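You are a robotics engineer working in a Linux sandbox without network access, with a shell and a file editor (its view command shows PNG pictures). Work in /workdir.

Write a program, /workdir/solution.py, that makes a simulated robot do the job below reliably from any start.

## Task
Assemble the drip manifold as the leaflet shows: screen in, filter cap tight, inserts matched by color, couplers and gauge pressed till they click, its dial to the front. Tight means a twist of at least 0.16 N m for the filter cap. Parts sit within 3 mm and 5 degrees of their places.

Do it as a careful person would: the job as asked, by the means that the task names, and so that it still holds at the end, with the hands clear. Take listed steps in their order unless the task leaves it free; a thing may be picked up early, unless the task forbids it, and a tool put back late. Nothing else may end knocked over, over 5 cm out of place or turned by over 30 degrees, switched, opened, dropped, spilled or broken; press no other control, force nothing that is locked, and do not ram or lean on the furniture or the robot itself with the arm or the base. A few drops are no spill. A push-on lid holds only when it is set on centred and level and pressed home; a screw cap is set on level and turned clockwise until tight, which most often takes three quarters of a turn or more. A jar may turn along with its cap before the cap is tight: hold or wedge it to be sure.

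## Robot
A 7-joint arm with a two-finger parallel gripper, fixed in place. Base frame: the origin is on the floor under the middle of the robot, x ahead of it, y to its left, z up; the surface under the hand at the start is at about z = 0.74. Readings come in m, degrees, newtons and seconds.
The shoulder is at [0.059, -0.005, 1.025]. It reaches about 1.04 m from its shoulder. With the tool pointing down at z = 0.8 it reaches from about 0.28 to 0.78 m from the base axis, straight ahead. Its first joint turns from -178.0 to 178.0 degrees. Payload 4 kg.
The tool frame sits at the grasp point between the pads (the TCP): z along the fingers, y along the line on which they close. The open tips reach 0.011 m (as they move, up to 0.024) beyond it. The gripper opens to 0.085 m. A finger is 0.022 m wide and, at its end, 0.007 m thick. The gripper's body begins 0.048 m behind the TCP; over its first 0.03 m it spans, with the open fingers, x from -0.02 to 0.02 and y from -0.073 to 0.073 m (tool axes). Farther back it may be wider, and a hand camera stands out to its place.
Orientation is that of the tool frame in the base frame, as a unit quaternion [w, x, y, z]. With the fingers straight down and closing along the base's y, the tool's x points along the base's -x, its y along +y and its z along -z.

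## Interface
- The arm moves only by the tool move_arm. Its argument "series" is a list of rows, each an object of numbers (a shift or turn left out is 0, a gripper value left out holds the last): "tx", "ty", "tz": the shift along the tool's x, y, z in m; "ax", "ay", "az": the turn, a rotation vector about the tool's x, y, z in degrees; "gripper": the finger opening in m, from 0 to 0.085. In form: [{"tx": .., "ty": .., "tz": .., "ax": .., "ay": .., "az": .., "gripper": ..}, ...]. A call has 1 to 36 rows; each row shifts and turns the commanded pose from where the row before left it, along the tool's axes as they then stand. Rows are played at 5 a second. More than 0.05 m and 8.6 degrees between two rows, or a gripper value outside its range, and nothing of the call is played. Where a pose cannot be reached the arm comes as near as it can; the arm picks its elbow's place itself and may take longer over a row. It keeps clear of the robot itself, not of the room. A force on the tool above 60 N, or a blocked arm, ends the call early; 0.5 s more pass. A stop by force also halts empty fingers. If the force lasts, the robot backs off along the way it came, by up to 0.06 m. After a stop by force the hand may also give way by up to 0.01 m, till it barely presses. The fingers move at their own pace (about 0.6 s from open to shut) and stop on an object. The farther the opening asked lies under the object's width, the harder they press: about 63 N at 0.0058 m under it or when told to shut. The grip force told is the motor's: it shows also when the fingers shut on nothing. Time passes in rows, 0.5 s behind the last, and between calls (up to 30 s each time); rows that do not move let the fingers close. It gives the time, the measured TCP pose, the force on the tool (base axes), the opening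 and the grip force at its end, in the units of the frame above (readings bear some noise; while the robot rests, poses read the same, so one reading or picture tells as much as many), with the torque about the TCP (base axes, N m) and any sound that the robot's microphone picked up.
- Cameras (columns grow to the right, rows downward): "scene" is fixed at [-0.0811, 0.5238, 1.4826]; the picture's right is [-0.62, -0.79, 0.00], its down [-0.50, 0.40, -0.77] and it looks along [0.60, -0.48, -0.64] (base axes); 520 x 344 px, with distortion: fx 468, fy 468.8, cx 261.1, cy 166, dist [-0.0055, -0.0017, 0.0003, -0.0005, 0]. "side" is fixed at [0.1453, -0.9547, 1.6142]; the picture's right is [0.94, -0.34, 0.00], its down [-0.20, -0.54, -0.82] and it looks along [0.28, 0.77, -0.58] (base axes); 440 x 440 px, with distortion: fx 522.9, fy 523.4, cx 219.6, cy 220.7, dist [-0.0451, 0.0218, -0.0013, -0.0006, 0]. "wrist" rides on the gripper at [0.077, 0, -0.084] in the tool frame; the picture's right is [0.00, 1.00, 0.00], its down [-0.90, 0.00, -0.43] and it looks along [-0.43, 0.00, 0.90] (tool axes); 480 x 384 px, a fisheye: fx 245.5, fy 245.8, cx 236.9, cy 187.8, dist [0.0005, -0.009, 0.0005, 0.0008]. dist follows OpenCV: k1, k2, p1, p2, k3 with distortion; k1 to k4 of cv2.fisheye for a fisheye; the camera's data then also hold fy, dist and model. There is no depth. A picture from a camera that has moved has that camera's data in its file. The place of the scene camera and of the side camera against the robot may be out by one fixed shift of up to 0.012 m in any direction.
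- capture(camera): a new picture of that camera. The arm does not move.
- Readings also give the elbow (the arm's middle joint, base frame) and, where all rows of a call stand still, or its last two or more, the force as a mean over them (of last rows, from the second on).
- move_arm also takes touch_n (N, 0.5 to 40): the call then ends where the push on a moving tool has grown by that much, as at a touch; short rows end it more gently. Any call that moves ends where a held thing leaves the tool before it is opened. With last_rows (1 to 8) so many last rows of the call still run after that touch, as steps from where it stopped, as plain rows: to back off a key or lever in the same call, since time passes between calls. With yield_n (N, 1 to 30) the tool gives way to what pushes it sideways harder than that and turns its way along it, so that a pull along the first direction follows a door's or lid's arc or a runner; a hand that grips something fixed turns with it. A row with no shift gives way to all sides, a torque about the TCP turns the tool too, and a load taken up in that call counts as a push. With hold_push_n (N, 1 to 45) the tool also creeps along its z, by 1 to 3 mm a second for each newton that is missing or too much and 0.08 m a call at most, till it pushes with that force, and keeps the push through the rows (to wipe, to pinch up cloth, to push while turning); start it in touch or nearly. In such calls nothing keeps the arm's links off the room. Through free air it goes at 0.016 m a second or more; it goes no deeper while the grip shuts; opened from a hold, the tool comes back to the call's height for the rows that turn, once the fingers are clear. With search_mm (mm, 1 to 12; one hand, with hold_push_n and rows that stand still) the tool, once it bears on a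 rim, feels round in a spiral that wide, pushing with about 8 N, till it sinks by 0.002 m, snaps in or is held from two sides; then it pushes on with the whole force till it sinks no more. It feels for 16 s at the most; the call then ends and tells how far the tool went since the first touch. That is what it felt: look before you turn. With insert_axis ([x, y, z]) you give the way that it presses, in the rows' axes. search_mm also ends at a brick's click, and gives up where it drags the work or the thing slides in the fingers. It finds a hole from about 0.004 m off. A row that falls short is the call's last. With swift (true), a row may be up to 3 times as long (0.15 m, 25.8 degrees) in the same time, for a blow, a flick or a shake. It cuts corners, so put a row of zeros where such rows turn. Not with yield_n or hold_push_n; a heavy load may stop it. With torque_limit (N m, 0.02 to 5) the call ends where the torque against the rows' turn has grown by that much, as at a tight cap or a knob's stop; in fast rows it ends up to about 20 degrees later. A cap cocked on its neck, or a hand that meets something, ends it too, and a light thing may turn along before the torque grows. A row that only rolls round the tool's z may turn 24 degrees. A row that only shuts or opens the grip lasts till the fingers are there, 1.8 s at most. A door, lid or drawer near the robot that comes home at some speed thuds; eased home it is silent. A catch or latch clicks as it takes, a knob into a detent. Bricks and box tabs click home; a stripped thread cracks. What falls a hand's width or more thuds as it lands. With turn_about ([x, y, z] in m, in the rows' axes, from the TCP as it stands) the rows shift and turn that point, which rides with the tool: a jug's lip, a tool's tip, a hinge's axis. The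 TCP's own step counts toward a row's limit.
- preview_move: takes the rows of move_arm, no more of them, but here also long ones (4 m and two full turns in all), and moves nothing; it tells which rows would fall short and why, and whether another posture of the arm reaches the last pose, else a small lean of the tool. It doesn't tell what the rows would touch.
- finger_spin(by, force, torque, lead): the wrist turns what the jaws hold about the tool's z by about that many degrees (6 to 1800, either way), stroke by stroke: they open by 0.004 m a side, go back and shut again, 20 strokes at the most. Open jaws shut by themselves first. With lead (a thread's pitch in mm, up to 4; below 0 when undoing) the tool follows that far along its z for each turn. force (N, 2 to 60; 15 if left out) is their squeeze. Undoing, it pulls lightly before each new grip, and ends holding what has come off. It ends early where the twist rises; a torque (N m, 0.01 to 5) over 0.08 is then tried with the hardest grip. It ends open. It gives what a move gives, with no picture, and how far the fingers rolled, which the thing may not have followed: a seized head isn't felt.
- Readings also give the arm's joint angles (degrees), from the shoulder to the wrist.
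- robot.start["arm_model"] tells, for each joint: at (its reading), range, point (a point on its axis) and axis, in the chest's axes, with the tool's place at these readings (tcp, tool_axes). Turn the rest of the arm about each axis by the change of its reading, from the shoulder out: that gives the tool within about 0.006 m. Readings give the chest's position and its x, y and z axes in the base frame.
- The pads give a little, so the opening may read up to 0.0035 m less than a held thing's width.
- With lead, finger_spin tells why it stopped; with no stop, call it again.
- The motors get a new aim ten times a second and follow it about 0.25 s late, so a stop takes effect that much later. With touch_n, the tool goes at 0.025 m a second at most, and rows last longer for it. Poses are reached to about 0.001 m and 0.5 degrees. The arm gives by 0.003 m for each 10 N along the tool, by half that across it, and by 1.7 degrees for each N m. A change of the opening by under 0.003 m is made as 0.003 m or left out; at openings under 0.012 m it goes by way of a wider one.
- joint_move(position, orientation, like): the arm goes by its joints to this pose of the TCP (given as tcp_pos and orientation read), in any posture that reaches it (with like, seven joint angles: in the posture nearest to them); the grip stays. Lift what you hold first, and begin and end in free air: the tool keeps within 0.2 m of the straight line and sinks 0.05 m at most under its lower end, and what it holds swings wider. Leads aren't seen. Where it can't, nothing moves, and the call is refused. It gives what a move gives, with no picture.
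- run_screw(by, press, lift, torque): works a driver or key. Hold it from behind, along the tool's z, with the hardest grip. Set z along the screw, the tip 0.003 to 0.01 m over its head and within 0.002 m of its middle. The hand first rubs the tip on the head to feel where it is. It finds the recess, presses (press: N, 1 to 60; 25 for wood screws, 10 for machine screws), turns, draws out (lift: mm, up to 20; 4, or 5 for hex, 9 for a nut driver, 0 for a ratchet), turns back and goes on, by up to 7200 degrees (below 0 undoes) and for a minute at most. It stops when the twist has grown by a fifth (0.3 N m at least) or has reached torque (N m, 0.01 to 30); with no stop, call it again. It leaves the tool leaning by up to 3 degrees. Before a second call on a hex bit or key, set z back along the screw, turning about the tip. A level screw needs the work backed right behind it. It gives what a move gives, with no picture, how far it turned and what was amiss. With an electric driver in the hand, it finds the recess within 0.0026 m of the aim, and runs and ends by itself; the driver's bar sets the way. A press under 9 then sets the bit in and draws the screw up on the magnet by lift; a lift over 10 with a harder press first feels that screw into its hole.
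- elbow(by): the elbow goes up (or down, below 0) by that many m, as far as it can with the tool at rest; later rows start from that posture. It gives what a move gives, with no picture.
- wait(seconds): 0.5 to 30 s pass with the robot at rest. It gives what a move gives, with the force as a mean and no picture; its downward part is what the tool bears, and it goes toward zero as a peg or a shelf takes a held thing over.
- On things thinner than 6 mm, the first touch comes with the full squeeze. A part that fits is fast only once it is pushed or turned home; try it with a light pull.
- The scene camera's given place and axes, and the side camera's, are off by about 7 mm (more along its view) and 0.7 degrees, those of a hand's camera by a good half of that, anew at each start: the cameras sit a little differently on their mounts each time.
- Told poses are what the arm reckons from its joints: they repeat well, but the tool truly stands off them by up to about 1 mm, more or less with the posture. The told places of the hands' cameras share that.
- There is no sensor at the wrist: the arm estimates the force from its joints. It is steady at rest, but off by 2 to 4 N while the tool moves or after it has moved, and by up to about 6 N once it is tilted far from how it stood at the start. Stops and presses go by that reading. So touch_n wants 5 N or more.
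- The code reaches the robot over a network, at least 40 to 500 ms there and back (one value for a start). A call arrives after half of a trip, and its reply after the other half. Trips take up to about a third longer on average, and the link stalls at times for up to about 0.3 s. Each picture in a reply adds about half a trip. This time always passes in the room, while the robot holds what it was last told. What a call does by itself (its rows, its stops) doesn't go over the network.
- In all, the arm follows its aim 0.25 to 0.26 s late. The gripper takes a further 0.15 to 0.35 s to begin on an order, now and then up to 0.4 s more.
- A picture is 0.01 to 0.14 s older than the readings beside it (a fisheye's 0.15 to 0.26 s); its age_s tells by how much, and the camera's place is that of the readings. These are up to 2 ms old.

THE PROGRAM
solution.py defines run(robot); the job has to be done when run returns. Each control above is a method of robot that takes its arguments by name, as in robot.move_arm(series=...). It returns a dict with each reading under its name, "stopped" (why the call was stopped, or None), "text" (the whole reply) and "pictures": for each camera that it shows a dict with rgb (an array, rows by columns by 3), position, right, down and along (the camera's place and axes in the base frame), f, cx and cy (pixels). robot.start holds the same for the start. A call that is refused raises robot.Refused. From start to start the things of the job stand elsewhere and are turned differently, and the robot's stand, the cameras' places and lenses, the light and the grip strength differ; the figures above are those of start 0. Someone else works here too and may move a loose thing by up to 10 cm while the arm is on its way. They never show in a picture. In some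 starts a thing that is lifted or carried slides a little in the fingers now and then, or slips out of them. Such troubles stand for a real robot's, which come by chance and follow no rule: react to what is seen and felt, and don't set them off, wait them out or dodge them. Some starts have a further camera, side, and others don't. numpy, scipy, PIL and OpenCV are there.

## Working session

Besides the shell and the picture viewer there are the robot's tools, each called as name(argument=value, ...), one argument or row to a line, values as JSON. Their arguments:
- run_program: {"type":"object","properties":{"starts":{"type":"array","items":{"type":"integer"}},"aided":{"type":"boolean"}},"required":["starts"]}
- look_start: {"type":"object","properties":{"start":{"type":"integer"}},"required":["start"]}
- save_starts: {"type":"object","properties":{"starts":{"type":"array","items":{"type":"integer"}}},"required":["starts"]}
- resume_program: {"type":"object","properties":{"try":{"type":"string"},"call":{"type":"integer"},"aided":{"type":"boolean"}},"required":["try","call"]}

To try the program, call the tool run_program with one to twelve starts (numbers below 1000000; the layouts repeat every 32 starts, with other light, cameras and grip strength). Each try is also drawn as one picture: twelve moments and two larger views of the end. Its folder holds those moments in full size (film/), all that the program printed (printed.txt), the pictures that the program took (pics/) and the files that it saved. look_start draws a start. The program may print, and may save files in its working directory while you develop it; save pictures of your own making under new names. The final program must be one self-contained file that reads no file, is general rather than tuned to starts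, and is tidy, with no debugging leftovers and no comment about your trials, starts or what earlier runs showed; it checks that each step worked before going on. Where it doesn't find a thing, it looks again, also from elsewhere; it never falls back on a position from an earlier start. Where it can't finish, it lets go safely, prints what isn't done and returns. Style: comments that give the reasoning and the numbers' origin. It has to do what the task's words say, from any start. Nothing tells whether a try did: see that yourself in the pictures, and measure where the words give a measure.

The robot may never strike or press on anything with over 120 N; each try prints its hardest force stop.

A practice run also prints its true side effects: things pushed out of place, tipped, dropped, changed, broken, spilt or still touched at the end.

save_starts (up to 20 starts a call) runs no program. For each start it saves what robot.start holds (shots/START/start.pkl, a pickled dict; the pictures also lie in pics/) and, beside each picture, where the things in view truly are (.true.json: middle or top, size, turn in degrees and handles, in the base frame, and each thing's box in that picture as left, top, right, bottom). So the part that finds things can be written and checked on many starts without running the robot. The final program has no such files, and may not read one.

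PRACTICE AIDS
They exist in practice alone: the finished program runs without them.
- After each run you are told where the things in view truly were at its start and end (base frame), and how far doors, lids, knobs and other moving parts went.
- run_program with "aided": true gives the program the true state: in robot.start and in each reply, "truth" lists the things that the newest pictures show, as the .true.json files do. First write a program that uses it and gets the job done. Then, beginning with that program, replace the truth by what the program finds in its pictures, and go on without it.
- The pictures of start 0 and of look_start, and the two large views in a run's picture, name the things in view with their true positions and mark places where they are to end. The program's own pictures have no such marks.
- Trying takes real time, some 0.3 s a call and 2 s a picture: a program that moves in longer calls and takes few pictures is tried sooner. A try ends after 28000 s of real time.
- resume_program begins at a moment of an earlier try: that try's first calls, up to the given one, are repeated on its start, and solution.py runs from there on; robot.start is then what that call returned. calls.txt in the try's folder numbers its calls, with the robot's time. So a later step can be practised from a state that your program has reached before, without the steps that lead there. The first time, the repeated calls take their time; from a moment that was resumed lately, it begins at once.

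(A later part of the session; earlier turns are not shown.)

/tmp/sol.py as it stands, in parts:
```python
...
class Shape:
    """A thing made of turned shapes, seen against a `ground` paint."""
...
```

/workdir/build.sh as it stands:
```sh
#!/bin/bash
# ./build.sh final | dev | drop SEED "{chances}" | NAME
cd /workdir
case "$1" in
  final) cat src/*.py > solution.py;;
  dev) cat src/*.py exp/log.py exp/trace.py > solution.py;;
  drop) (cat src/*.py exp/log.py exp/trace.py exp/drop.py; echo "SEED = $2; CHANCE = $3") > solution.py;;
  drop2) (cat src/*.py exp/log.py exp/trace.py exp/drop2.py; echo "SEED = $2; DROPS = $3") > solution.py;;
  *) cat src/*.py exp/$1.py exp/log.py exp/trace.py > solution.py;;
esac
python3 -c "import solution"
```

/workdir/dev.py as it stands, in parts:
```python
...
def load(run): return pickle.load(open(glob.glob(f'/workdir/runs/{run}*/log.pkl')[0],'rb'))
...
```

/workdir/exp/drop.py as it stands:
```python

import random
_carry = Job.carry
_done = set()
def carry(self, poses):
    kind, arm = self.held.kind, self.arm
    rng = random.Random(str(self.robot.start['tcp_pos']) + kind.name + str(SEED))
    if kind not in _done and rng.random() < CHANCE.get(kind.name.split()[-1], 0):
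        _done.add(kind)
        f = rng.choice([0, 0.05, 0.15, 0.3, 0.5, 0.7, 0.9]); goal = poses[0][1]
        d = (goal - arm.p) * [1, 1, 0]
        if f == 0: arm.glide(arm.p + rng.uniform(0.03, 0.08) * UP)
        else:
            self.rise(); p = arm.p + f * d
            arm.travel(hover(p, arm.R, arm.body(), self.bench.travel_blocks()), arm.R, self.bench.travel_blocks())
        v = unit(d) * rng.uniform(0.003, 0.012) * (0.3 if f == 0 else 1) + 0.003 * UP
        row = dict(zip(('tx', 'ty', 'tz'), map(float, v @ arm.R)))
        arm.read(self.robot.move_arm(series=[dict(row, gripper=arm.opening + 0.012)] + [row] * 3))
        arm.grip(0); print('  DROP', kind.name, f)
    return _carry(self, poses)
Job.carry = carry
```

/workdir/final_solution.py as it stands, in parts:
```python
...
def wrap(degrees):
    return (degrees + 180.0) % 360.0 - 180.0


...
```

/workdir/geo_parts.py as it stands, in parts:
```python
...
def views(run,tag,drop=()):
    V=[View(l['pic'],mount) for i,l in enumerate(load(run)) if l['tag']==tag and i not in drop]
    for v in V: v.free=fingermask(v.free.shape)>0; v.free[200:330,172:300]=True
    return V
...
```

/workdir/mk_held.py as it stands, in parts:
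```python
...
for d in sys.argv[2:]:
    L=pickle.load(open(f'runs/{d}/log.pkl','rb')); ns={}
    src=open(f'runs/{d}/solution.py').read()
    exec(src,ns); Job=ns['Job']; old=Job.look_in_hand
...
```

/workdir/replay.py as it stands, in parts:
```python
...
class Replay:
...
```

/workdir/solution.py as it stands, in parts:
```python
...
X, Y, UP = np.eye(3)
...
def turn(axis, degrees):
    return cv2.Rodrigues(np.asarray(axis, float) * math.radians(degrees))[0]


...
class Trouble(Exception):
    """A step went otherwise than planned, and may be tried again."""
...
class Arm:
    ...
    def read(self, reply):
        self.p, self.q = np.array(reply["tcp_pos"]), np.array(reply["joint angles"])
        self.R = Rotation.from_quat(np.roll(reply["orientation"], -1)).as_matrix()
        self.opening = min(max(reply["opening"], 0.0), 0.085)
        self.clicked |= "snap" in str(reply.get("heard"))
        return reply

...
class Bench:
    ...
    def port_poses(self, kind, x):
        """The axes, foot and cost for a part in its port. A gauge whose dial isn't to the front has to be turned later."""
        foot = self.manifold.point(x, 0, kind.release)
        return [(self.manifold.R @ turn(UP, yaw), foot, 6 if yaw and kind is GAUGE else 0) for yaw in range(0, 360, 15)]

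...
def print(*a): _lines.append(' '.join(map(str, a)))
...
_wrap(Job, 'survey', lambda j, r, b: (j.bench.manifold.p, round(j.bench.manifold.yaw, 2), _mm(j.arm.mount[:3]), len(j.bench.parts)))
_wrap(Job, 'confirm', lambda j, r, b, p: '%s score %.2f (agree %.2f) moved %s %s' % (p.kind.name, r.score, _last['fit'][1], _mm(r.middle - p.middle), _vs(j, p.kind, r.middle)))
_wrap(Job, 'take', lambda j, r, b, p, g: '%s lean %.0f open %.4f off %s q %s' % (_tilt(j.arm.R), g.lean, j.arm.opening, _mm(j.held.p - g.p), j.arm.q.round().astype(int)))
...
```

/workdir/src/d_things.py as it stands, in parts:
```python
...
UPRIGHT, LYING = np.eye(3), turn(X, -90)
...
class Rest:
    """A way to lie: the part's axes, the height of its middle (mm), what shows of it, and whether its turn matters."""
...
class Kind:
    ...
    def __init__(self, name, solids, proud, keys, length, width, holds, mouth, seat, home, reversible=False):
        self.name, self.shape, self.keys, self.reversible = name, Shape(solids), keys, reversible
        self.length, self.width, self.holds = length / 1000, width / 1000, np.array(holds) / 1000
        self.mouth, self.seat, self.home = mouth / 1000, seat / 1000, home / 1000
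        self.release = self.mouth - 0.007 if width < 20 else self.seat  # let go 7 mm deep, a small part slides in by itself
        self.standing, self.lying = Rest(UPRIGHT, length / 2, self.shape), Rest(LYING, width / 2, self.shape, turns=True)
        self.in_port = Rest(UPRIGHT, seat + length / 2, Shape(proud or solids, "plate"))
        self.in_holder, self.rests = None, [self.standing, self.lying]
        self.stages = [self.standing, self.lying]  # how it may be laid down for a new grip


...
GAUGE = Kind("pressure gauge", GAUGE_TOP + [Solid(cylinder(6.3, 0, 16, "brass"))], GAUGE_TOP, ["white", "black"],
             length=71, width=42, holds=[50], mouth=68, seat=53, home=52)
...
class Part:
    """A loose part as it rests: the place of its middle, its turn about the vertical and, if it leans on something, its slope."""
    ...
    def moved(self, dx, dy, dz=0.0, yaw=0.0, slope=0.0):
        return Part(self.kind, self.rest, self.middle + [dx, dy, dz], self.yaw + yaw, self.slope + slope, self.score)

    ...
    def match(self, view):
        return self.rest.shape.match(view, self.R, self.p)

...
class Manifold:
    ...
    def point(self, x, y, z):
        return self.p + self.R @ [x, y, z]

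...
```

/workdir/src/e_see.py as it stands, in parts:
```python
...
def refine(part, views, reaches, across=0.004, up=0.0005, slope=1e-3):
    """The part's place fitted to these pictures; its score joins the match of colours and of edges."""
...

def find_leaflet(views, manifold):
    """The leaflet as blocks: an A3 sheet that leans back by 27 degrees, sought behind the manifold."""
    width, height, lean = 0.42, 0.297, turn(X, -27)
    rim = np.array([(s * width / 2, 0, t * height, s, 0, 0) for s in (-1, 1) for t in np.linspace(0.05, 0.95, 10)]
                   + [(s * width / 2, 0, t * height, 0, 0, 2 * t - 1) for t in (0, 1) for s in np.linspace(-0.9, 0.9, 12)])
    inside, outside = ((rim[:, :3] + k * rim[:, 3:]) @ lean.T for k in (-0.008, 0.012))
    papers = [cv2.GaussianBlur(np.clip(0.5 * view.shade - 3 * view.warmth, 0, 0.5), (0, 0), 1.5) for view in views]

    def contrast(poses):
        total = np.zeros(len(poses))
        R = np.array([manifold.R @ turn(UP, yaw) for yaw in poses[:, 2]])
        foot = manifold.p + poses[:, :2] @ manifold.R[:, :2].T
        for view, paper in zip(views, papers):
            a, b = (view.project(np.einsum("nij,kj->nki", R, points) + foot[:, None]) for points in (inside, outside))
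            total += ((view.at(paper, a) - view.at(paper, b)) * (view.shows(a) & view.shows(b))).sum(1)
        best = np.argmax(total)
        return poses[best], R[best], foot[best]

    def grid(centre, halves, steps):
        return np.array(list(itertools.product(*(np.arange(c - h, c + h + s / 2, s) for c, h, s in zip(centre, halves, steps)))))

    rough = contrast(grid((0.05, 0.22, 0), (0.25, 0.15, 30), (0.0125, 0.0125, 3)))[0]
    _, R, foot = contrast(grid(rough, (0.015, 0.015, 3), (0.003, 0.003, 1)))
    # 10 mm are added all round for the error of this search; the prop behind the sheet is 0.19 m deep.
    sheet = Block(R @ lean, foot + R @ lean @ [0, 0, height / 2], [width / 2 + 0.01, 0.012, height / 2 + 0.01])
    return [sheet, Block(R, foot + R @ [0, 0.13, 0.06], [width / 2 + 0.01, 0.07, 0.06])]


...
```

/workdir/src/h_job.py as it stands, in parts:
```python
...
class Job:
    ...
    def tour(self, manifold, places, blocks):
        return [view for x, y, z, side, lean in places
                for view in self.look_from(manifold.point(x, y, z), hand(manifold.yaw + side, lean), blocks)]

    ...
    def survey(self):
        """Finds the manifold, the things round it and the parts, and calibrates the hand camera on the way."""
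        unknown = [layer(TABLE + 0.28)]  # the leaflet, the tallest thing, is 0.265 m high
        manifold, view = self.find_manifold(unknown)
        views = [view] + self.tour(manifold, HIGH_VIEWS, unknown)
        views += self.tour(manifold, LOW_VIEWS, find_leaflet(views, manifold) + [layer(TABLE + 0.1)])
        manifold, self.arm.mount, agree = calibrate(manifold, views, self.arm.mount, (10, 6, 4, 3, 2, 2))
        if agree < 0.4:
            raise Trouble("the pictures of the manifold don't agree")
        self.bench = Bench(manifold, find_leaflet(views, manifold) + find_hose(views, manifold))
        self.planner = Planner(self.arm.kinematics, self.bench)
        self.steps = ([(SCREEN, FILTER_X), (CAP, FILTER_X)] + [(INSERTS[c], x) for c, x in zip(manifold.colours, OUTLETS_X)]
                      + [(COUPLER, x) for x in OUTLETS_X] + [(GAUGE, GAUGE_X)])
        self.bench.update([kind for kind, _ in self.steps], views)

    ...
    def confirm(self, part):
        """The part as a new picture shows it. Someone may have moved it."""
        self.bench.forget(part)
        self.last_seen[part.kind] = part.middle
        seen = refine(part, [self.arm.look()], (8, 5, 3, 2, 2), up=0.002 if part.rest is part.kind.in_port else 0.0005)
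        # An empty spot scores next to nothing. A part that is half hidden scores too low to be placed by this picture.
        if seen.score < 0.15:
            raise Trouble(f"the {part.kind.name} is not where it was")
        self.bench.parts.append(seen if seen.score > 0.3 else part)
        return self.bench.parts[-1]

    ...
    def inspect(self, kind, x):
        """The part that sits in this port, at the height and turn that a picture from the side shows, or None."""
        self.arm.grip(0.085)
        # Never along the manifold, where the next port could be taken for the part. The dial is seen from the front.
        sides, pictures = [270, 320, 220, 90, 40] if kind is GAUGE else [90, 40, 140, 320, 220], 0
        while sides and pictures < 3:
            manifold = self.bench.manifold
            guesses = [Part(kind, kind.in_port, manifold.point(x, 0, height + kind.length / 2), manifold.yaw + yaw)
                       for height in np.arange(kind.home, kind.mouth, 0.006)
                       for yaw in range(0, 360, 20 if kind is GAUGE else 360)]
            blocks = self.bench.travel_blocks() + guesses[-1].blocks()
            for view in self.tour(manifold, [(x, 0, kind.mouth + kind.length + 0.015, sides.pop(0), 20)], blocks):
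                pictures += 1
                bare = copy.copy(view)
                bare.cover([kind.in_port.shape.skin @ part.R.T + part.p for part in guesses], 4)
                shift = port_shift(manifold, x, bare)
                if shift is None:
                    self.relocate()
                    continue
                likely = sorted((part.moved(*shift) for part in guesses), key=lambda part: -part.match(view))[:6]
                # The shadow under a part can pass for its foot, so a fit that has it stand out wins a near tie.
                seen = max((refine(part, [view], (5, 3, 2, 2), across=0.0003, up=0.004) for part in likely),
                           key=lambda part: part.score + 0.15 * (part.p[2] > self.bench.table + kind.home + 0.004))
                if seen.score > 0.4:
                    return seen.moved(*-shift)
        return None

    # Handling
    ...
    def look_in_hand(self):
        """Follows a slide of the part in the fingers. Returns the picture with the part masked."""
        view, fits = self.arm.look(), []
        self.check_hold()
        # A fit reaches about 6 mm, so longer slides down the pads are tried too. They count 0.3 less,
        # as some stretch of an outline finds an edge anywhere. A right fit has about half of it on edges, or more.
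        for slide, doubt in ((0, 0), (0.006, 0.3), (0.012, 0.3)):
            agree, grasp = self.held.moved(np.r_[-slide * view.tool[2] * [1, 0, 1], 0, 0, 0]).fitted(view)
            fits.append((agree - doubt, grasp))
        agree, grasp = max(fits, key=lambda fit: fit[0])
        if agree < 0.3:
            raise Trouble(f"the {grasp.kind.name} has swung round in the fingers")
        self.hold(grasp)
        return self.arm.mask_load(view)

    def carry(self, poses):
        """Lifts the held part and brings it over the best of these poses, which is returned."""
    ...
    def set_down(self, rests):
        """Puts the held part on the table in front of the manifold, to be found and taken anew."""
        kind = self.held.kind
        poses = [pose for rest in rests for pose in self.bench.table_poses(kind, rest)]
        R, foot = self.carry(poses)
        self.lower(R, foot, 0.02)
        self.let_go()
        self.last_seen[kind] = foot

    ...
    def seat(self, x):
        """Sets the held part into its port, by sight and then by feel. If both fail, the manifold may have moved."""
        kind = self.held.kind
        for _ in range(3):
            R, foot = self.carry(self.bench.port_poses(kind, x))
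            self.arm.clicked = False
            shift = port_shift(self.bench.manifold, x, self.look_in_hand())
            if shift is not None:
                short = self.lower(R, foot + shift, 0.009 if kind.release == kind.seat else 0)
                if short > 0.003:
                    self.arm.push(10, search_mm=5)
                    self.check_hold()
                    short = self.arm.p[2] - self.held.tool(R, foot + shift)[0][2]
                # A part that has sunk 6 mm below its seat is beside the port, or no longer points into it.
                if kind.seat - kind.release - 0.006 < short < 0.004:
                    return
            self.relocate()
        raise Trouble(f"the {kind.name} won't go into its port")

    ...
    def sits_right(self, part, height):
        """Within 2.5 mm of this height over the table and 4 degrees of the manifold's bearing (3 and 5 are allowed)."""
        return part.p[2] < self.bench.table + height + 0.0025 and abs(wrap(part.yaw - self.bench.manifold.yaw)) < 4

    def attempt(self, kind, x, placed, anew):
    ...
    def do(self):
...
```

run_program(
  starts=[96,97,103,109],
  aided=true,
)

```text
start 96: the program ran to its end; ended at 1056 s after 445 calls; force stops 0; side effects: none; picture: runs/034_start96/film.png
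truly, at the start (base frame, m): filter screen middle [0.4, 0.317, 0.775], turned -75.0 degrees; red flow insert middle [0.617, -0.184, 0.761], turned -93.0 degrees; green flow insert middle [0.525, -0.179, 0.761], turned -93.0 degrees; blue flow insert middle [0.571, -0.182, 0.761], turned -93.0 degrees; filter cap middle [0.574, 0.398, 0.762], turned -109.0 degrees; pressure gauge middle [0.669, -0.187, 0.781], turned -93.0 degrees; hose coupler middle [0.395, -0.164, 0.768], turned -59.0 degrees; hose coupler middle [0.583, -0.303, 0.768], turned -82.0 degrees; hose coupler middle [0.762, -0.253, 0.768], turned -58.0 degrees; drip manifold middle [0.54, 0.09, 0.779], turned -90.0 degrees
truly, at the end (base frame, m): filter screen middle [0.54, 0.215, 0.807], turned -87.0 degrees; red flow insert middle [0.54, 0.06, 0.816], turned -77.0 degrees; green flow insert middle [0.541, -0.005, 0.816], turned -78.0 degrees; blue flow insert middle [0.54, -0.07, 0.816], turned -88.0 degrees; filter cap middle [0.54, 0.215, 0.826], turned -121.0 degrees; pressure gauge middle [0.54, 0.135, 0.828], turned -91.0 degrees; hose coupler middle [0.54, 0.06, 0.826], turned -38.0 degrees; hose coupler middle [0.54, -0.005, 0.826], turned -111.0 degrees; hose coupler middle [0.54, -0.07, 0.826], turned -11.0 degrees; drip manifold middle [0.54, 0.09, 0.779], turned -90.0 degrees; leaflet middle [0.853, 0.028, 0.873], turned -77.0 degrees; parts holder middle [0.597, -0.183, 0.751], turned -93.0 degrees
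INJ filter 0.011 0|INJ filter 0.009 0|INJ red in 0.004 -15|the red insert has swung round in the fingers|INJ green  0.009 0|the fingers missed the green insert|INJ blue i 0.004 -15|INJ hose c 0.003 30|the hose coupler has swung round in the fingers|INJ hose c 0.009 0|INJ pressu 0.009 0 9 fitted
calls 446 pics 83 cpu 118

start 97: the program ran to its end; ended at 1152 s after 519 calls; force stops 0; side effects: none; picture: runs/034_start97/film.png
truly, at the start (base frame, m): filter screen middle [0.458, 0.407, 0.775], turned -82.0 degrees; red flow insert middle [0.597, -0.134, 0.761], turned -83.0 degrees; green flow insert middle [0.506, -0.145, 0.761], turned -83.0 degrees; blue flow insert middle [0.552, -0.139, 0.761], turned -83.0 degrees; filter cap middle [0.629, 0.399, 0.762], turned -174.0 degrees; pressure gauge middle [0.649, -0.128, 0.781], turned -83.0 degrees; hose coupler middle [0.457, -0.236, 0.768], turned -85.0 degrees; hose coupler middle [0.64, -0.239, 0.768], turned -89.0 degrees; hose coupler middle [0.705, -0.273, 0.756], turned -96.0 degrees; drip manifold middle [0.59, 0.14, 0.779], turned -90.0 degrees
truly, at the end (base frame, m): filter screen middle [0.586, 0.265, 0.807], turned -95.0 degrees; red flow insert middle [0.588, 0.111, 0.816], turned -54.0 degrees; green flow insert middle [0.589, 0.046, 0.816], turned -66.0 degrees; blue flow insert middle [0.589, -0.019, 0.816], turned -69.0 degrees; filter cap middle [0.587, 0.266, 0.826], turned 176.0 degrees; pressure gauge middle [0.587, 0.186, 0.828], turned -90.0 degrees; hose coupler middle [0.588, 0.111, 0.826], turned -39.0 degrees; hose coupler middle [0.589, 0.046, 0.826], turned 0.0 degrees; hose coupler middle [0.589, -0.019, 0.826], turned -81.0 degrees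; drip manifold middle [0.588, 0.141, 0.779], turned -89.0 degrees; leaflet middle [0.865, 0.045, 0.873], turned -98.0 degrees; parts holder middle [0.577, -0.136, 0.751], turned -83.0 degrees
INJ filter 0.009 0|INJ filter 0.009 0|INJ red in 0.009 0|the fingers missed the red insert|INJ green  0.009 0|the fingers missed the green insert|INJ blue i 0.009 0|the fingers missed the blue insert|INJ hose c 0.004 15|INJ hose c 0.009 0|INJ pressu 0.004 15 9 fitted
calls 520 pics 95 cpu 151

start 103: the program ran to its end; ended at 1067 s after 436 calls; force stops 0; side effects: none; picture: runs/034_start103/film.png
truly, at the start (base frame, m): filter screen middle [0.561, 0.508, 0.775], turned 16.0 degrees; red flow insert middle [0.625, -0.073, 0.761], turned -92.0 degrees; green flow insert middle [0.533, -0.07, 0.761], turned -92.0 degrees; blue flow insert middle [0.579, -0.071, 0.761], turned -92.0 degrees; filter cap middle [0.633, 0.459, 0.762], turned -99.0 degrees; pressure gauge middle [0.677, -0.075, 0.781], turned -92.0 degrees; hose coupler middle [0.57, -0.179, 0.768], turned -83.0 degrees; hose coupler middle [0.626, -0.191, 0.768], turned -80.0 degrees; hose coupler middle [0.769, -0.139, 0.768], turned -62.0 degrees; parts holder middle [0.605, -0.072, 0.751], turned -92.0 degrees
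truly, at the end (base frame, m): filter screen middle [0.589, 0.316, 0.807], turned 1.0 degrees; red flow insert middle [0.59, 0.16, 0.816], turned -88.0 degrees; green flow insert middle [0.59, 0.096, 0.816], turned -61.0 degrees; blue flow insert middle [0.59, 0.03, 0.816], turned -75.0 degrees; filter cap middle [0.589, 0.315, 0.826], turned -112.0 degrees; pressure gauge middle [0.589, 0.235, 0.828], turned -90.0 degrees; hose coupler middle [0.59, 0.16, 0.826], turned -54.0 degrees; hose coupler middle [0.59, 0.095, 0.826], turned -10.0 degrees; hose coupler middle [0.59, 0.03, 0.826], turned -2.0 degrees; drip manifold middle [0.589, 0.19, 0.779], turned -90.0 degrees; leaflet middle [0.882, 0.137, 0.873], turned -96.0 degrees; parts holder middle [0.605, -0.072, 0.751], turned -92.0 degrees
INJ red in 0.004 -15|INJ green  0.009 0|the fingers missed the green insert|INJ blue i 0.004 15|the blue insert has swung round in the fingers|INJ hose c 0.009 0|INJ hose c 0.003 -30|the hose coupler has swung round in the fingers|INJ pressu 0.009 0 9 fitted
calls 437 pics 80 cpu 123

start 109: the program ran to its end; ended at 607 s after 203 calls; force stops 0; side effects: none; picture: runs/034_start109/film.png
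truly, at the start (base frame, m): filter screen middle [0.491, 0.425, 0.775], turned 33.0 degrees; red flow insert middle [0.571, -0.129, 0.761], turned -98.0 degrees; green flow insert middle [0.48, -0.116, 0.761], turned -98.0 degrees; blue flow insert middle [0.526, -0.122, 0.761], turned -98.0 degrees; filter cap middle [0.591, 0.397, 0.762], turned -112.0 degrees; pressure gauge middle [0.623, -0.136, 0.781], turned -98.0 degrees; hose coupler middle [0.482, -0.231, 0.768], turned -120.0 degrees; hose coupler middle [0.562, -0.212, 0.768], turned -84.0 degrees; hose coupler middle [0.68, -0.237, 0.768], turned -78.0 degrees; drip manifold middle [0.54, 0.14, 0.779], turned -90.0 degrees; parts holder middle [0.551, -0.126, 0.751], turned -98.0 degrees; leaflet middle [0.851, 0.023, 0.873], turned -88.0 degrees
truly, at the end (base frame, m): filter screen middle [0.54, 0.265, 0.807], turned 18.0 degrees; red flow insert middle [0.542, 0.111, 0.827], turned -65.0 degrees; green flow insert middle [0.48, -0.116, 0.761], turned -98.0 degrees; blue flow insert middle [0.526, -0.122, 0.761], turned -98.0 degrees; filter cap middle [0.539, 0.265, 0.826], turned -109.0 degrees; pressure gauge middle [0.623, -0.136, 0.781], turned -98.0 degrees; hose coupler middle [0.482, -0.231, 0.768], turned -120.0 degrees; hose coupler middle [0.562, -0.212, 0.768], turned -84.0 degrees; hose coupler middle [0.68, -0.237, 0.768], turned -78.0 degrees; coiled hose middle [0.865, 0.55, 0.782], turned -60.0 degrees
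INJ filter 0.004 15|INJ filter 0.009 0|INJ red in 0.004 -15|Stopped, as the red insert was not found. Not done 2 fitted
calls 204 pics 50 cpu 119
```

```bash
cd /workdir; grep -A22 "INJ red" runs/034_start109/trace.txt | cut -c1-170; echo; grep "INJ\|look_in_hand\|lower\|push\|inspect\|screw" runs/034_start97/trace.txt | cut -c1-150 | head -24
```

```text
  INJ red in 0.004 -15
    [93] confirm red insert score 0.65 (agree 0.91) moved [ 0.4 -0.9 -0. ] vs truth [ 2.1 -0.  -1.3] tilt 0 yaw -98.0
    [97] confirm red insert score 0.75 (agree 0.82) moved [-0. -0.  0.] vs truth [ 2.1 -0.  -1.3] tilt 0 yaw -98.0
    [100] take t15 r0 lean 0 open 0.0140 off [0. 0. 0.] q [-13  35   1 104  -1  26   0]
    [104] look_in_hand fits [0.38 0.5  0.05] t0 r-0 vs truth [ 5.1  2.  -1.2] tilt 15 yaw -68.0
      port [-0.2 -0.4 -0.1] agree 0.64
    [106] lower short 7.2 xy [ 0.8 -0. ] F [0.2, 0.5, 0.9]
   [107] move_arm ['stopped in row 10: it sank and bears again, or is held from two sides; the commanded pose is now the measured one']
    [108] push 10 N snap False moved [ 5.6  2.8 -6.5] F [0.5, 1.6, 0.8] -> [-0.1, 1.5, 2.8]
    [110] push 12 N snap False moved [0. 0. 0.] F [-3.2, 0.8, 13.3] -> [-0.2, 1.4, 2.9]
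      port [-0.7 -0.6 -0. ] agree 0.56
      port [-0.4 -0.1 -0.3] agree 0.55
      port [-0.7 -0.9 -0.4] agree 0.56
    [122] inspect none
Stopped, as the red insert was not found. Not done: red insert, green insert, blue insert, hose coupler, hose coupler, hose coupler, pressure gauge.

  INJ filter 0.009 0
    [52] look_in_hand fits [0.92 0.93 0.74] t0 r-0 vs truth [1.9 0.5 3.2] tilt 1 yaw -97.0
    [54] lower short 3.2 xy [ 1.  -0.3] F [-1.3, -0.5, -0.2]
    [56] push 10 N snap False moved [ 2.9  0.3 -0.4] F [-6.1, 0.7, 5.8] -> [-5.6, 1.2, 2.9]
    [58] push 12 N snap False moved [0.  0.1 0. ] F [-8.6, -0.3, 11.8] -> [-5.8, 0.3, 3.1]
    [64] inspect score 0.73 over home -0.1 yaw 0.0 vs truth [-0.7  0.4 -0.3] tilt 0 yaw -96.0
  INJ filter 0.009 0
    [78] look_in_hand fits [0.94 0.93 0.94] t0 r0 vs truth [ 1.3 -0.1  1.9] tilt 0 yaw 171.0
    [80] lower short 1.3 xy [1.  0.4] F [0.1, 0.8, 0.8]
    [82] screw_tight (True, array([0.5883, 0.2653, 0.8513]), [-0.32, -0.32, 0.01], 'the twist at the wrist rose to the torque asked for')
    [90] inspect score 0.82 over home 0.3 yaw -0.0 vs truth [1.1 0.3 0.2] tilt 0 yaw 176.0
  INJ red in 0.009 0
    [116] inspect none
    [139] look_in_hand fits [1.   0.98 0.68] t0 r-0 vs truth [-0.5 -0.3 -0.6] tilt 0 yaw -54.0
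    [141] lower short -3.8 xy [ 0.  -0.2] F [0.5, 0.5, -0.6]
    [143] push 12 N snap False moved [-0.1  0.3 -8. ] F [-3.4, -1.5, 12.6] -> [0.4, -0.4, 2.8]
    [149] inspect score 0.72 over home 0.1 yaw 0.0 vs truth [ 0.2 -0.3 -0. ] tilt 0 yaw -54.0
  INJ green  0.009 0
    [173] inspect none
    [197] look_in_hand fits [1.   1.   0.38] t0 r-0 vs truth [-0.6 -0.6 -0.7] tilt 1 yaw -66.0
    [199] lower short -3.7 xy [ 0.3 -0.3] F [0.9, 0.1, -0.7]
    [201] push 12 N snap False moved [ 0.3  0.3 -7.9] F [-2.5, 0.1, 12.7] -> [0.9, 0.5, 2.6]
    [207] inspect score 0.61 over home -0.2 yaw 0.0 vs truth [-0.8  0.4 -0.3] tilt 0 yaw -66.0
  INJ blue i 0.009 0
```

```bash
cd /workdir; python3 - <<'E'
p='src/h_job.py'; s=open(p).read()
def rep(old,new):
    global s
    assert old in s, old
    s=s.replace(old,new)
rep("They count 0.3 less,","They count 0.25 less,")
rep("((0, 0), (0.006, 0.3), (0.012, 0.3))","((0, 0), (0.006, 0.25), (0.012, 0.25))")
rep("        if agree < 0.3:\n            raise Trouble(f\"the {grasp.kind.name} has swung","        if agree < 0.4:\n            raise Trouble(f\"the {grasp.kind.name} has swung")
rep('''        kind = self.held.kind
        for _ in range(3):
            R, foot = self.carry(self.bench.port_poses(kind, x))
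''','''        kind = self.held.kind
        # Up to half the port's depth, what it stays short by is a slide in the fingers; feeling round would drag the manifold.
        slack = np.clip((kind.mouth - kind.release) / 2, 0.003, 0.007)
        for _ in range(3):
            R, foot = self.carry(self.bench.port_poses(kind, x))
''')
rep("                if short > 0.003:\n","                if short > slack:\n")
rep("< short < 0.004:","< short < slack + 0.001:")
rep('''        sides, pictures = [270, 320, 220, 90, 40] if kind is GAUGE else [90, 40, 140, 320, 220], 0
        while sides and pictures < 3:
''','''        sides, views = [270, 320, 220, 90, 40] if kind is GAUGE else [90, 40, 140, 320, 220], []
        while sides and len(views) < 3:
''')
rep("                pictures += 1\n","                views.append(view)\n")
rep('''                    return seen.moved(*-shift)
        return None
''','''                    return seen.moved(*-shift)
        return find_askew(kind, self.bench.manifold, x, views) if len(views) > 1 else None
''')
rep("up=0.002 if part.rest is part.kind.in_port else 0.0005)","up=0.0005 if part.rest in part.kind.rests else 0.002)")
open(p,'w').write(s)

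p='src/d_things.py'; s=open(p).read()
rep('''        self.in_holder, self.rests = None''','''        self.askew = Rest(UPRIGHT, mouth + length / 2, self.in_port.shape, turns=True)
        self.in_holder, self.rests = None''')
open(p,'w').write(s)

p='src/e_see.py'; s=open(p).read()
rep('''def find_leaflet(''','''def find_askew(kind, manifold, x, views):
    """A part that has jammed at a slant in the mouth of its port, or None."""
    guesses = []
    for yaw, slope, depth in itertools.product(range(0, 360, 30), (-15, 15), (0.003, 0.009, 0.015)):
        axis = turn(UP, yaw) @ turn(X, slope) @ UP
        guesses.append(Part(kind, kind.askew, manifold.point(x, 0, kind.mouth) + (kind.length / 2 - depth) * axis, yaw, slope))
    likely = sorted(guesses, key=lambda part: -sum(part.match(view) for view in views))[:6]
    best = max((refine(part, views, (5, 3, 2, 2), across=0.002, up=0.004, slope=6.0) for part in likely), key=lambda part: part.score)
    return best if best.score > 0.35 else None


def find_leaflet(''')
open(p,'w').write(s)
E
./build.sh final; awk 'length > 130 {print FILENAME": "FNR": "length}' solution.py
cat > t_askew.py <<'E'
# replays logged runs; at every inspect that gave None (empty port or jam) evaluates find_askew of the current code
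import sys,glob,pickle
import numpy as np
from replay import Replay,End
cur={}; exec(''.join(open(f).read() for f in sorted(glob.glob('src/*.py'))).replace("best if best.score > 0.35 else None","best"),cur)
K={k.name:k for k in [cur['SCREEN'],cur['CAP'],cur['COUPLER'],cur['GAUGE'],*cur['INSERTS'].values()]}
for d in sys.argv[1:]:
    L=pickle.load(open(f'runs/{d}/log.pkl','rb')); ns={}
    exec(open(f'runs/{d}/solution.py').read(),ns); Job=ns['Job']; old=Job.inspect; tour=Job.tour; seen=[]
    def t(j,*a,tour=tour):
        r=tour(j,*a); seen.extend(r); return r
    def hook(j,kind,x,old=old):
        seen.clear(); r=old(j,kind,x)
        if r is None:
            b=cur['find_askew'](K[kind.name],j.bench.manifold,x,list(seen))
            print(d,kind.name,len(seen),'score %.2f'%b.score,b.middle.round(4),round(b.yaw),round(b.slope),ns['_vs'](j,kind,b.middle),flush=True)
        return r
    Job.inspect=hook; Job.tour=t
    job=Job(ns['Logged'](Replay(L,10**6)))
    try: job.do()
    except Exception as e: print(d,'ended',repr(e)[:60])
E
(timeout 570 python3 t_askew.py 027_start44 034_start103 > /tmp/a0.txt 2>&1 &); timeout 570 python3 t_askew.py 034_start109 027_start47  > /tmp/a1.txt 2>&1; cat /tmp/a0.txt /tmp/a1.txt | cut -c1-150
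```

```text
solution.py: 813: 134
027_start44 filter screen 3 score 0.02 [0.5386 0.2589 0.8412] 332 13 vs truth [108.6 -87.1  88.2] tilt 90 yaw 167.0
027_start44 filter cap 3 score 0.10 [0.5396 0.2646 0.8261] 299 2 vs truth [  10.6 -119.4   64.1] tilt 0 yaw -55.0
027_start44 red insert 3 score 0.00 [0.5402 0.1118 0.825 ] 0 -15 vs truth [-162.8  100.8   78. ] tilt 90 yaw 22.0
027_start44 green insert 3 score 0.02 [0.54   0.0456 0.8169] 60 14 vs truth [298.  230.6  69.9] tilt 90 yaw 34.0
027_start44 blue insert 3 score 0.00 [ 0.5381 -0.017   0.8316] 30 -15 vs truth [23.1 50.  74.6] tilt 89 yaw -174.0
027_start44 hose coupler 3 score 0.01 [0.544  0.1081 0.8428] 59 12 vs truth [108.  200.1  74.8] tilt 0 yaw -87.0
027_start44 hose coupler 3 score 0.01 [0.5427 0.1128 0.8415] 122 13 vs truth [153.7 100.8  85.5] tilt 90 yaw -149.0
027_start44 pressure gauge 3 score 0.06 [0.5322 0.1896 0.8409] 235 10 vs truth [-79.8 257.6  89.9] tilt 91 yaw -14.0
034_start103 green insert 3 score 0.03 [0.5898 0.0965 0.8153] 0 13 vs truth [ 56.8 166.5  54.3] tilt 0 yaw -92.0
034_start103 blue insert 3 score 0.00 [0.5932 0.0285 0.8292] 240 -15 vs truth [ 121.2 -166.5   73.2] tilt 0 yaw -44.0
034_start103 hose coupler 3 score 0.00 [0.5959 0.0968 0.8575] 118 18 vs truth [  5.9 -63.2  31.5] tilt 0 yaw -54.0
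034_start109 red insert 3 score 0.35 [0.541  0.1109 0.8164] 97 13 vs truth [ -1.   -0.1 -10.6] tilt 13 yaw -65.0
034_start109 ended Hopeless('the red insert was not found')
027_start47 filter screen 3 score 0.03 [0.6355 0.271  0.8478] 209 15 vs truth [ 156.5 -162.    94.8] tilt 90 yaw 52.0
027_start47 filter cap 3 score 0.13 [0.6418 0.2637 0.8268] 242 -5 vs truth [-106.2  -56.3   64.8] tilt 180 yaw 160.0
027_start47 red insert 3 score 0.02 [0.6408 0.1102 0.815 ] 120 -14 vs truth [-63.2 126.2  68. ] tilt 90 yaw -5.0
027_start47 green insert 3 score 0.03 [0.64   0.0458 0.8149] 0 13 vs truth [ 36.  129.8  67.9] tilt 90 yaw -91.0
027_start47 blue insert 3 score 0.00 [ 0.6399 -0.0209  0.8192] 120 -15 vs truth [13.9 67.1 72.2] tilt 90 yaw 86.0
027_start47 hose coupler 3 score 0.01 [0.6441 0.1124 0.8429] 300 -16 vs truth [197.1 132.4  86.9] tilt 90 yaw -83.0
027_start47 hose coupler 3 score 0.01 [0.6429 0.1128 0.8509] 153 20 vs truth [127.9 -26.2  94.9] tilt 90 yaw 0.0
027_start47 pressure gauge 3 score 0.03 [0.6435 0.1866 0.826 ] 295 -19 vs truth [-56.5 318.6  53. ] tilt 91 yaw -90.0
```

```bash
cd /workdir; python3 - <<'E'
p='src/d_things.py'; s=open(p).read()
s=s.replace("Rest(UPRIGHT, mouth + length / 2, self.in_port.shape, turns=True)",'Rest(UPRIGHT, mouth + length / 2, Shape(solids, "plate"), turns=True)')
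open(p,'w').write(s)
p='src/e_see.py'; s=open(p).read()
s=s.replace('''    best = max((refine(part, views, (5, 3, 2, 2), across=0.002, up=0.004, slope=6.0) for part in likely), key=lambda part: part.score)
''','''    fits = [refine(part, views, (5, 3, 2, 2), across=0.002, up=0.004, slope=6.0) for part in likely]
    best = max(fits, key=lambda part: part.score)
''')
open(p,'w').write(s)
E
(timeout 570 python3 t_askew.py 027_start44 034_start96 > /tmp/a0.txt 2>&1 &); timeout 570 python3 t_askew.py 034_start109 027_start47  > /tmp/a1.txt 2>&1; sleep 45; grep 109 /tmp/a1.txt; cat /tmp/a0.txt /tmp/a1.txt | awk '{print $3, $6}' | tr '\n' ';'
```

```text
034_start109 red insert 3 score 0.60 [0.5431 0.1112 0.8259] 108 13 vs truth [ 1.1  0.2 -1.1] tilt 13 yaw -65.0
034_start109 ended Hopeless('the red insert was not found')
screen 0.01;cap 0.10;insert 0.00;insert 0.02;insert 0.00;coupler 0.01;coupler 0.01;gauge 0.03;insert 0.00;insert 0.02;coupler 0.01;insert 0.60;Hopeless('the was;screen 0.02;cap 0.13;insert 0.01;insert 0.02;insert 0.00;coupler 0.01;coupler 0.01;gauge 0.04;
```

```bash
cd /workdir; python3 - <<'E'
p='src/h_job.py'; s=open(p).read()
old='''        """Within 2.5 mm of this height over the table and 4 degrees of the manifold's bearing (3 and 5 are allowed)."""
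        return part.p[2] < self.bench.table + height + 0.0025 and abs(wrap(part.yaw - self.bench.manifold.yaw)) < 4
'''
new='''        """Within 2.5 mm of this height over the table and 4 degrees of the manifold's axes (3 and 5 are allowed)."""
        off = max(abs(wrap(part.yaw - self.bench.manifold.yaw)), abs(part.slope))
        return part.p[2] < self.bench.table + height + 0.0025 and off < 4
'''
print('already' if new in s else 'patch', old in s)
open(p,'w').write(s.replace(old,new))
E
./build.sh final; awk 'length > 130 {print FILENAME": "FNR": "length}' solution.py; diff final_solution.py solution.py | grep '^>' | cut -c1-135; ./build.sh swing
```

```text
patch True
>         self.release = self.mouth - 0.007 if width < 20 else self.seat  # let go 7 mm deep, a small part slides in by itself
>         self.askew = Rest(UPRIGHT, mouth + length / 2, Shape(solids, "plate"), turns=True)
> def find_askew(kind, manifold, x, views):
>     """A part that has jammed at a slant in the mouth of its port, or None."""
>     guesses = []
>     for yaw, slope, depth in itertools.product(range(0, 360, 30), (-15, 15), (0.003, 0.009, 0.015)):
>         axis = turn(UP, yaw) @ turn(X, slope) @ UP
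>         guesses.append(Part(kind, kind.askew, manifold.point(x, 0, kind.mouth) + (kind.length / 2 - depth) * axis, yaw, slope))
>     likely = sorted(guesses, key=lambda part: -sum(part.match(view) for view in views))[:6]
>     fits = [refine(part, views, (5, 3, 2, 2), across=0.002, up=0.004, slope=6.0) for part in likely]
>     best = max(fits, key=lambda part: part.score)
>     return best if best.score > 0.35 else None
> 
> 
>         """The axes, foot and cost for a part in its port. A gauge whose dial isn't to the front has to be turned later."""
>         foot = self.manifold.point(x, 0, kind.release)
>     def fitted(self, view):
>         """The share of the part's outline that lies on edges of this picture, and the grasp that fits them best."""
>         def sights(x):
>             moved = self.moved(x)
>             return [(self.kind.shape, view, view.tool @ moved.R, view.tcp + view.tool @ moved.p)]
> 
>         # A part can pivot between the pads, and the gauge can also roll on its rim.
>         spin = np.hypot([0.01, 0.04, 0.01], 0.05 * self.R[:, 1] * (self.kind is GAUGE))
>         x, agree = fit_edges(sights, np.zeros(6), [0.001, 0.0005, 0.002, *spin])
>         return agree, self.moved(x)
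> 
>         seen = refine(part, [self.arm.look()], (8, 5, 3, 2, 2), up=0.0005 if part.rest in part.kind.rests else 0.002)
>         sides, views = [270, 320, 220, 90, 40] if kind is GAUGE else [90, 40, 140, 320, 220], []
>         while sides and len(views) < 3:
>                 views.append(view)
>         return find_askew(kind, self.bench.manifold, x, views) if len(views) > 1 else None
>         view, fits = self.arm.look(), []
>         # A fit reaches about 6 mm, so longer slides down the pads are tried too. They count 0.25 less,
>         # as some stretch of an outline finds an edge anywhere. A right fit has about half of it on edges, or more.
>         for slide, doubt in ((0, 0), (0.006, 0.25), (0.012, 0.25)):
>             agree, grasp = self.held.moved(np.r_[-slide * view.tool[2] * [1, 0, 1], 0, 0, 0]).fitted(view)
>             fits.append((agree - doubt, grasp))
>         agree, grasp = max(fits, key=lambda fit: fit[0])
>         if agree < 0.4:
>             raise Trouble(f"the {grasp.kind.name} has swung round in the fingers")
>         self.hold(grasp)
>     def lower(self, R, foot, further):
>         """Brings the held part straight down to this pose, or `further` till it is felt. Returns how far its foot stays above."""
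>         arm, (p, tool) = self.arm, self.held.tool(R, foot)
>         arm.glide(np.array([*p[:2], arm.p[2]]), tool)
>         # The arm gives by 3 mm for 10 N, so aiming that much too low is a gentle way to meet something.
>         felt = arm.glide(p - 0.003 * UP, tool, TOUCH)
>         if further and not felt and arm.p[2] < p[2] - 0.002:
>             arm.glide(p - further * UP, tool, TOUCH)
>         return arm.p[2] - p[2]
>         self.lower(R, foot, 0.02)
>         # Up to half the port's depth, what it stays short by is a slide in the fingers; feeling round would drag the manifold.
>         slack = np.clip((kind.mouth - kind.release) / 2, 0.003, 0.007)
>                 short = self.lower(R, foot + shift, 0.009 if kind.release == kind.seat else 0)
>                 if short > slack:
>                 # A part that has sunk 6 mm below its seat is beside the port, or no longer points into it.
>                 if kind.seat - kind.release - 0.006 < short < slack + 0.001:
>         """Within 2.5 mm of this height over the table and 4 degrees of the manifold's axes (3 and 5 are allowed)."""
>         off = max(abs(wrap(part.yaw - self.bench.manifold.yaw)), abs(part.slope))
>         return part.p[2] < self.bench.table + height + 0.0025 and off < 4
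```

run_program(
  starts=[109,97,116,125],
  aided=true,
)

```text
start 109: the program ran to its end; ended at 867 s after 405 calls; force stops 0; side effects: none; picture: runs/035_start109/film.png
truly, at the start (base frame, m): filter screen middle [0.491, 0.425, 0.775], turned 33.0 degrees; red flow insert middle [0.571, -0.129, 0.761], turned -98.0 degrees; green flow insert middle [0.48, -0.116, 0.761], turned -98.0 degrees; blue flow insert middle [0.526, -0.122, 0.761], turned -98.0 degrees; filter cap middle [0.591, 0.397, 0.762], turned -112.0 degrees; pressure gauge middle [0.623, -0.136, 0.781], turned -98.0 degrees; hose coupler middle [0.482, -0.231, 0.768], turned -120.0 degrees; hose coupler middle [0.562, -0.212, 0.768], turned -84.0 degrees; hose coupler middle [0.68, -0.237, 0.768], turned -78.0 degrees; drip manifold middle [0.54, 0.14, 0.779], turned -90.0 degrees; parts holder middle [0.551, -0.126, 0.751], turned -98.0 degrees; leaflet middle [0.851, 0.023, 0.873], turned -88.0 degrees
truly, at the end (base frame, m): filter screen middle [0.541, 0.266, 0.807], turned 19.0 degrees; red flow insert middle [0.54, 0.11, 0.816], turned -62.0 degrees; green flow insert middle [0.54, 0.045, 0.816], turned -82.0 degrees; blue flow insert middle [0.54, -0.02, 0.816], turned -82.0 degrees; filter cap middle [0.54, 0.265, 0.826], turned -108.0 degrees; pressure gauge middle [0.54, 0.185, 0.828], turned -90.0 degrees; hose coupler middle [0.54, 0.11, 0.826], turned -75.0 degrees; hose coupler middle [0.54, 0.045, 0.826], turned 7.0 degrees; hose coupler middle [0.54, -0.02, 0.826], turned -123.0 degrees; drip manifold middle [0.54, 0.14, 0.779], turned -90.0 degrees; leaflet middle [0.851, 0.023, 0.873], turned -88.0 degrees; parts holder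 middle [0.551, -0.126, 0.751], turned -98.0 degrees
INJ filter 0.004 15|INJ filter 0.009 0|INJ red in 0.004 -15|INJ green  0.009 0|the fingers missed the green insert|INJ blue i 0.009 0|the fingers missed the blue insert|INJ hose c 0.009 0|INJ hose c 0.009 0|INJ hose c 0.009 0|INJ pressu 0.004 15 9 fitted
calls 406 pics 72 cpu 111

start 97: the program ran to its end; ended at 944 s after 436 calls; force stops 0; side effects: none; picture: runs/035_start97/film.png
truly, at the start (base frame, m): filter screen middle [0.458, 0.407, 0.775], turned -82.0 degrees; red flow insert middle [0.597, -0.134, 0.761], turned -83.0 degrees; green flow insert middle [0.506, -0.145, 0.761], turned -83.0 degrees; blue flow insert middle [0.552, -0.139, 0.761], turned -83.0 degrees; filter cap middle [0.629, 0.399, 0.762], turned -174.0 degrees; pressure gauge middle [0.649, -0.128, 0.781], turned -83.0 degrees; hose coupler middle [0.457, -0.236, 0.768], turned -85.0 degrees; hose coupler middle [0.64, -0.239, 0.768], turned -89.0 degrees; hose coupler middle [0.705, -0.273, 0.756], turned -96.0 degrees; drip manifold middle [0.59, 0.14, 0.779], turned -90.0 degrees
truly, at the end (base frame, m): filter screen middle [0.589, 0.265, 0.807], turned -98.0 degrees; red flow insert middle [0.589, 0.111, 0.816], turned -54.0 degrees; green flow insert middle [0.589, 0.045, 0.816], turned -69.0 degrees; blue flow insert middle [0.59, -0.02, 0.816], turned -72.0 degrees; filter cap middle [0.589, 0.265, 0.826], turned 174.0 degrees; pressure gauge middle [0.589, 0.185, 0.828], turned -91.0 degrees; hose coupler middle [0.589, 0.11, 0.826], turned -51.0 degrees; hose coupler middle [0.59, 0.045, 0.826], turned 2.0 degrees; hose coupler middle [0.59, -0.02, 0.826], turned -173.0 degrees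; drip manifold middle [0.589, 0.14, 0.779], turned -90.0 degrees; leaflet middle [0.865, 0.045, 0.873], turned -98.0 degrees; parts holder middle [0.578, -0.136, 0.751], turned -84.0 degrees
INJ filter 0.009 0|INJ filter 0.009 0|INJ red in 0.009 0|the fingers missed the red insert|INJ green  0.009 0|the fingers missed the green insert|INJ blue i 0.009 0|the fingers missed the blue insert|INJ hose c 0.004 15|INJ hose c 0.009 0|INJ pressu 0.004 15 9 fitted
calls 437 pics 82 cpu 133

start 116: the program ran to its end; ended at 1579 s after 626 calls; force stops 0; side effects: none; picture: runs/035_start116/film.png
truly, at the start (base frame, m): filter screen middle [0.639, 0.267, 0.775], turned 159.0 degrees; red flow insert middle [0.614, -0.123, 0.761], turned -96.0 degrees; green flow insert middle [0.523, -0.114, 0.761], turned -96.0 degrees; blue flow insert middle [0.569, -0.119, 0.761], turned -96.0 degrees; filter cap middle [0.57, 0.455, 0.762], turned -102.0 degrees; pressure gauge middle [0.666, -0.129, 0.781], turned -96.0 degrees; hose coupler middle [0.459, -0.139, 0.768], turned -100.0 degrees; hose coupler middle [0.557, -0.226, 0.768], turned -118.0 degrees; hose coupler middle [0.644, -0.213, 0.756], turned -15.0 degrees; drip manifold middle [0.54, 0.14, 0.779], turned -90.0 degrees
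truly, at the end (base frame, m): filter screen middle [0.539, 0.264, 0.807], turned 58.0 degrees; red flow insert middle [0.54, 0.11, 0.816], turned -170.0 degrees; green flow insert middle [0.54, 0.045, 0.816], turned -80.0 degrees; blue flow insert middle [0.54, -0.02, 0.816], turned -80.0 degrees; filter cap middle [0.54, 0.265, 0.826], turned -112.0 degrees; pressure gauge middle [0.54, 0.185, 0.828], turned -90.0 degrees; hose coupler middle [0.54, 0.11, 0.826], turned -81.0 degrees; hose coupler middle [0.54, 0.045, 0.826], turned -27.0 degrees; hose coupler middle [0.54, -0.02, 0.826], turned -151.0 degrees; drip manifold middle [0.54, 0.14, 0.779], turned -90.0 degrees; leaflet middle [0.809, 0.003, 0.873], turned -91.0 degrees; parts holder middle [0.594, -0.121, 0.751], turned -96.0 degrees
INJ filter 0.003 -30|the filter screen has swung round in the fingers|INJ filter 0.009 0|INJ red in 0.003 -30|the red insert has swung round in the fingers|the red insert is not where it was|INJ green  0.009 0|the fingers missed the green insert|INJ blue i 0.008 0|the fingers missed the blue insert|INJ hose c 0.003 30|the hose coupler has swung round in the fingers|INJ hose c 0.004 -15|INJ pressu 0.009 0 9 fitted
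calls 627 pics 123 cpu 194

start 125: the program ran to its end; ended at 975 s after 407 calls; force stops 0; side effects: none; picture: runs/035_start125/film.png
truly, at the start (base frame, m): filter screen middle [0.464, 0.279, 0.775], turned -50.0 degrees; red flow insert middle [0.621, -0.147, 0.761], turned -89.0 degrees; green flow insert middle [0.529, -0.148, 0.761], turned -89.0 degrees; blue flow insert middle [0.575, -0.148, 0.761], turned -89.0 degrees; filter cap middle [0.64, 0.406, 0.762], turned 24.0 degrees; pressure gauge middle [0.673, -0.147, 0.781], turned -89.0 degrees; hose coupler middle [0.461, -0.126, 0.768], turned -81.0 degrees; hose coupler middle [0.594, -0.255, 0.768], turned -102.0 degrees; hose coupler middle [0.698, -0.228, 0.768], turned -70.0 degrees; parts holder middle [0.601, -0.148, 0.751], turned -89.0 degrees
truly, at the end (base frame, m): filter screen middle [0.59, 0.266, 0.807], turned -49.0 degrees; red flow insert middle [0.59, 0.111, 0.816], turned -58.0 degrees; green flow insert middle [0.59, 0.045, 0.816], turned -75.0 degrees; blue flow insert middle [0.59, -0.02, 0.816], turned -75.0 degrees; filter cap middle [0.59, 0.265, 0.826], turned 28.0 degrees; pressure gauge middle [0.59, 0.185, 0.828], turned -91.0 degrees; hose coupler middle [0.59, 0.11, 0.826], turned -52.0 degrees; hose coupler middle [0.59, 0.045, 0.826], turned -12.0 degrees; hose coupler middle [0.59, -0.02, 0.826], turned -99.0 degrees; drip manifold middle [0.59, 0.14, 0.779], turned -90.0 degrees; leaflet middle [0.881, 0.041, 0.873], turned -91.0 degrees; parts holder middle [0.6, -0.148, 0.751], turned -89.0 degrees
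INJ filter 0.009 0|INJ red in 0.004 -15|the red insert has swung round in the fingers|INJ green  0.008 0|the fingers missed the green insert|INJ blue i 0.009 0|the fingers missed the blue insert|INJ hose c 0.009 0|INJ hose c 0.011 0|INJ hose c 0.009 0|INJ pressu 0.009 0 9 fitted
calls 408 pics 76 cpu 120
```

```bash
cd /workdir && ./build.sh final && wc -l solution.py && awk 'length>130' solution.py | wc -l && python -m pyflakes solution.py 2>&1 | head; python -c "import ast;ast.parse(open('solution.py').read())"; grep -n -i -E "truth|debug|trial|open\(|start [0-9]|aided" solution.py | head -20
```

```text
1665 solution.py
0
python3.13: No module named pyflakes
```

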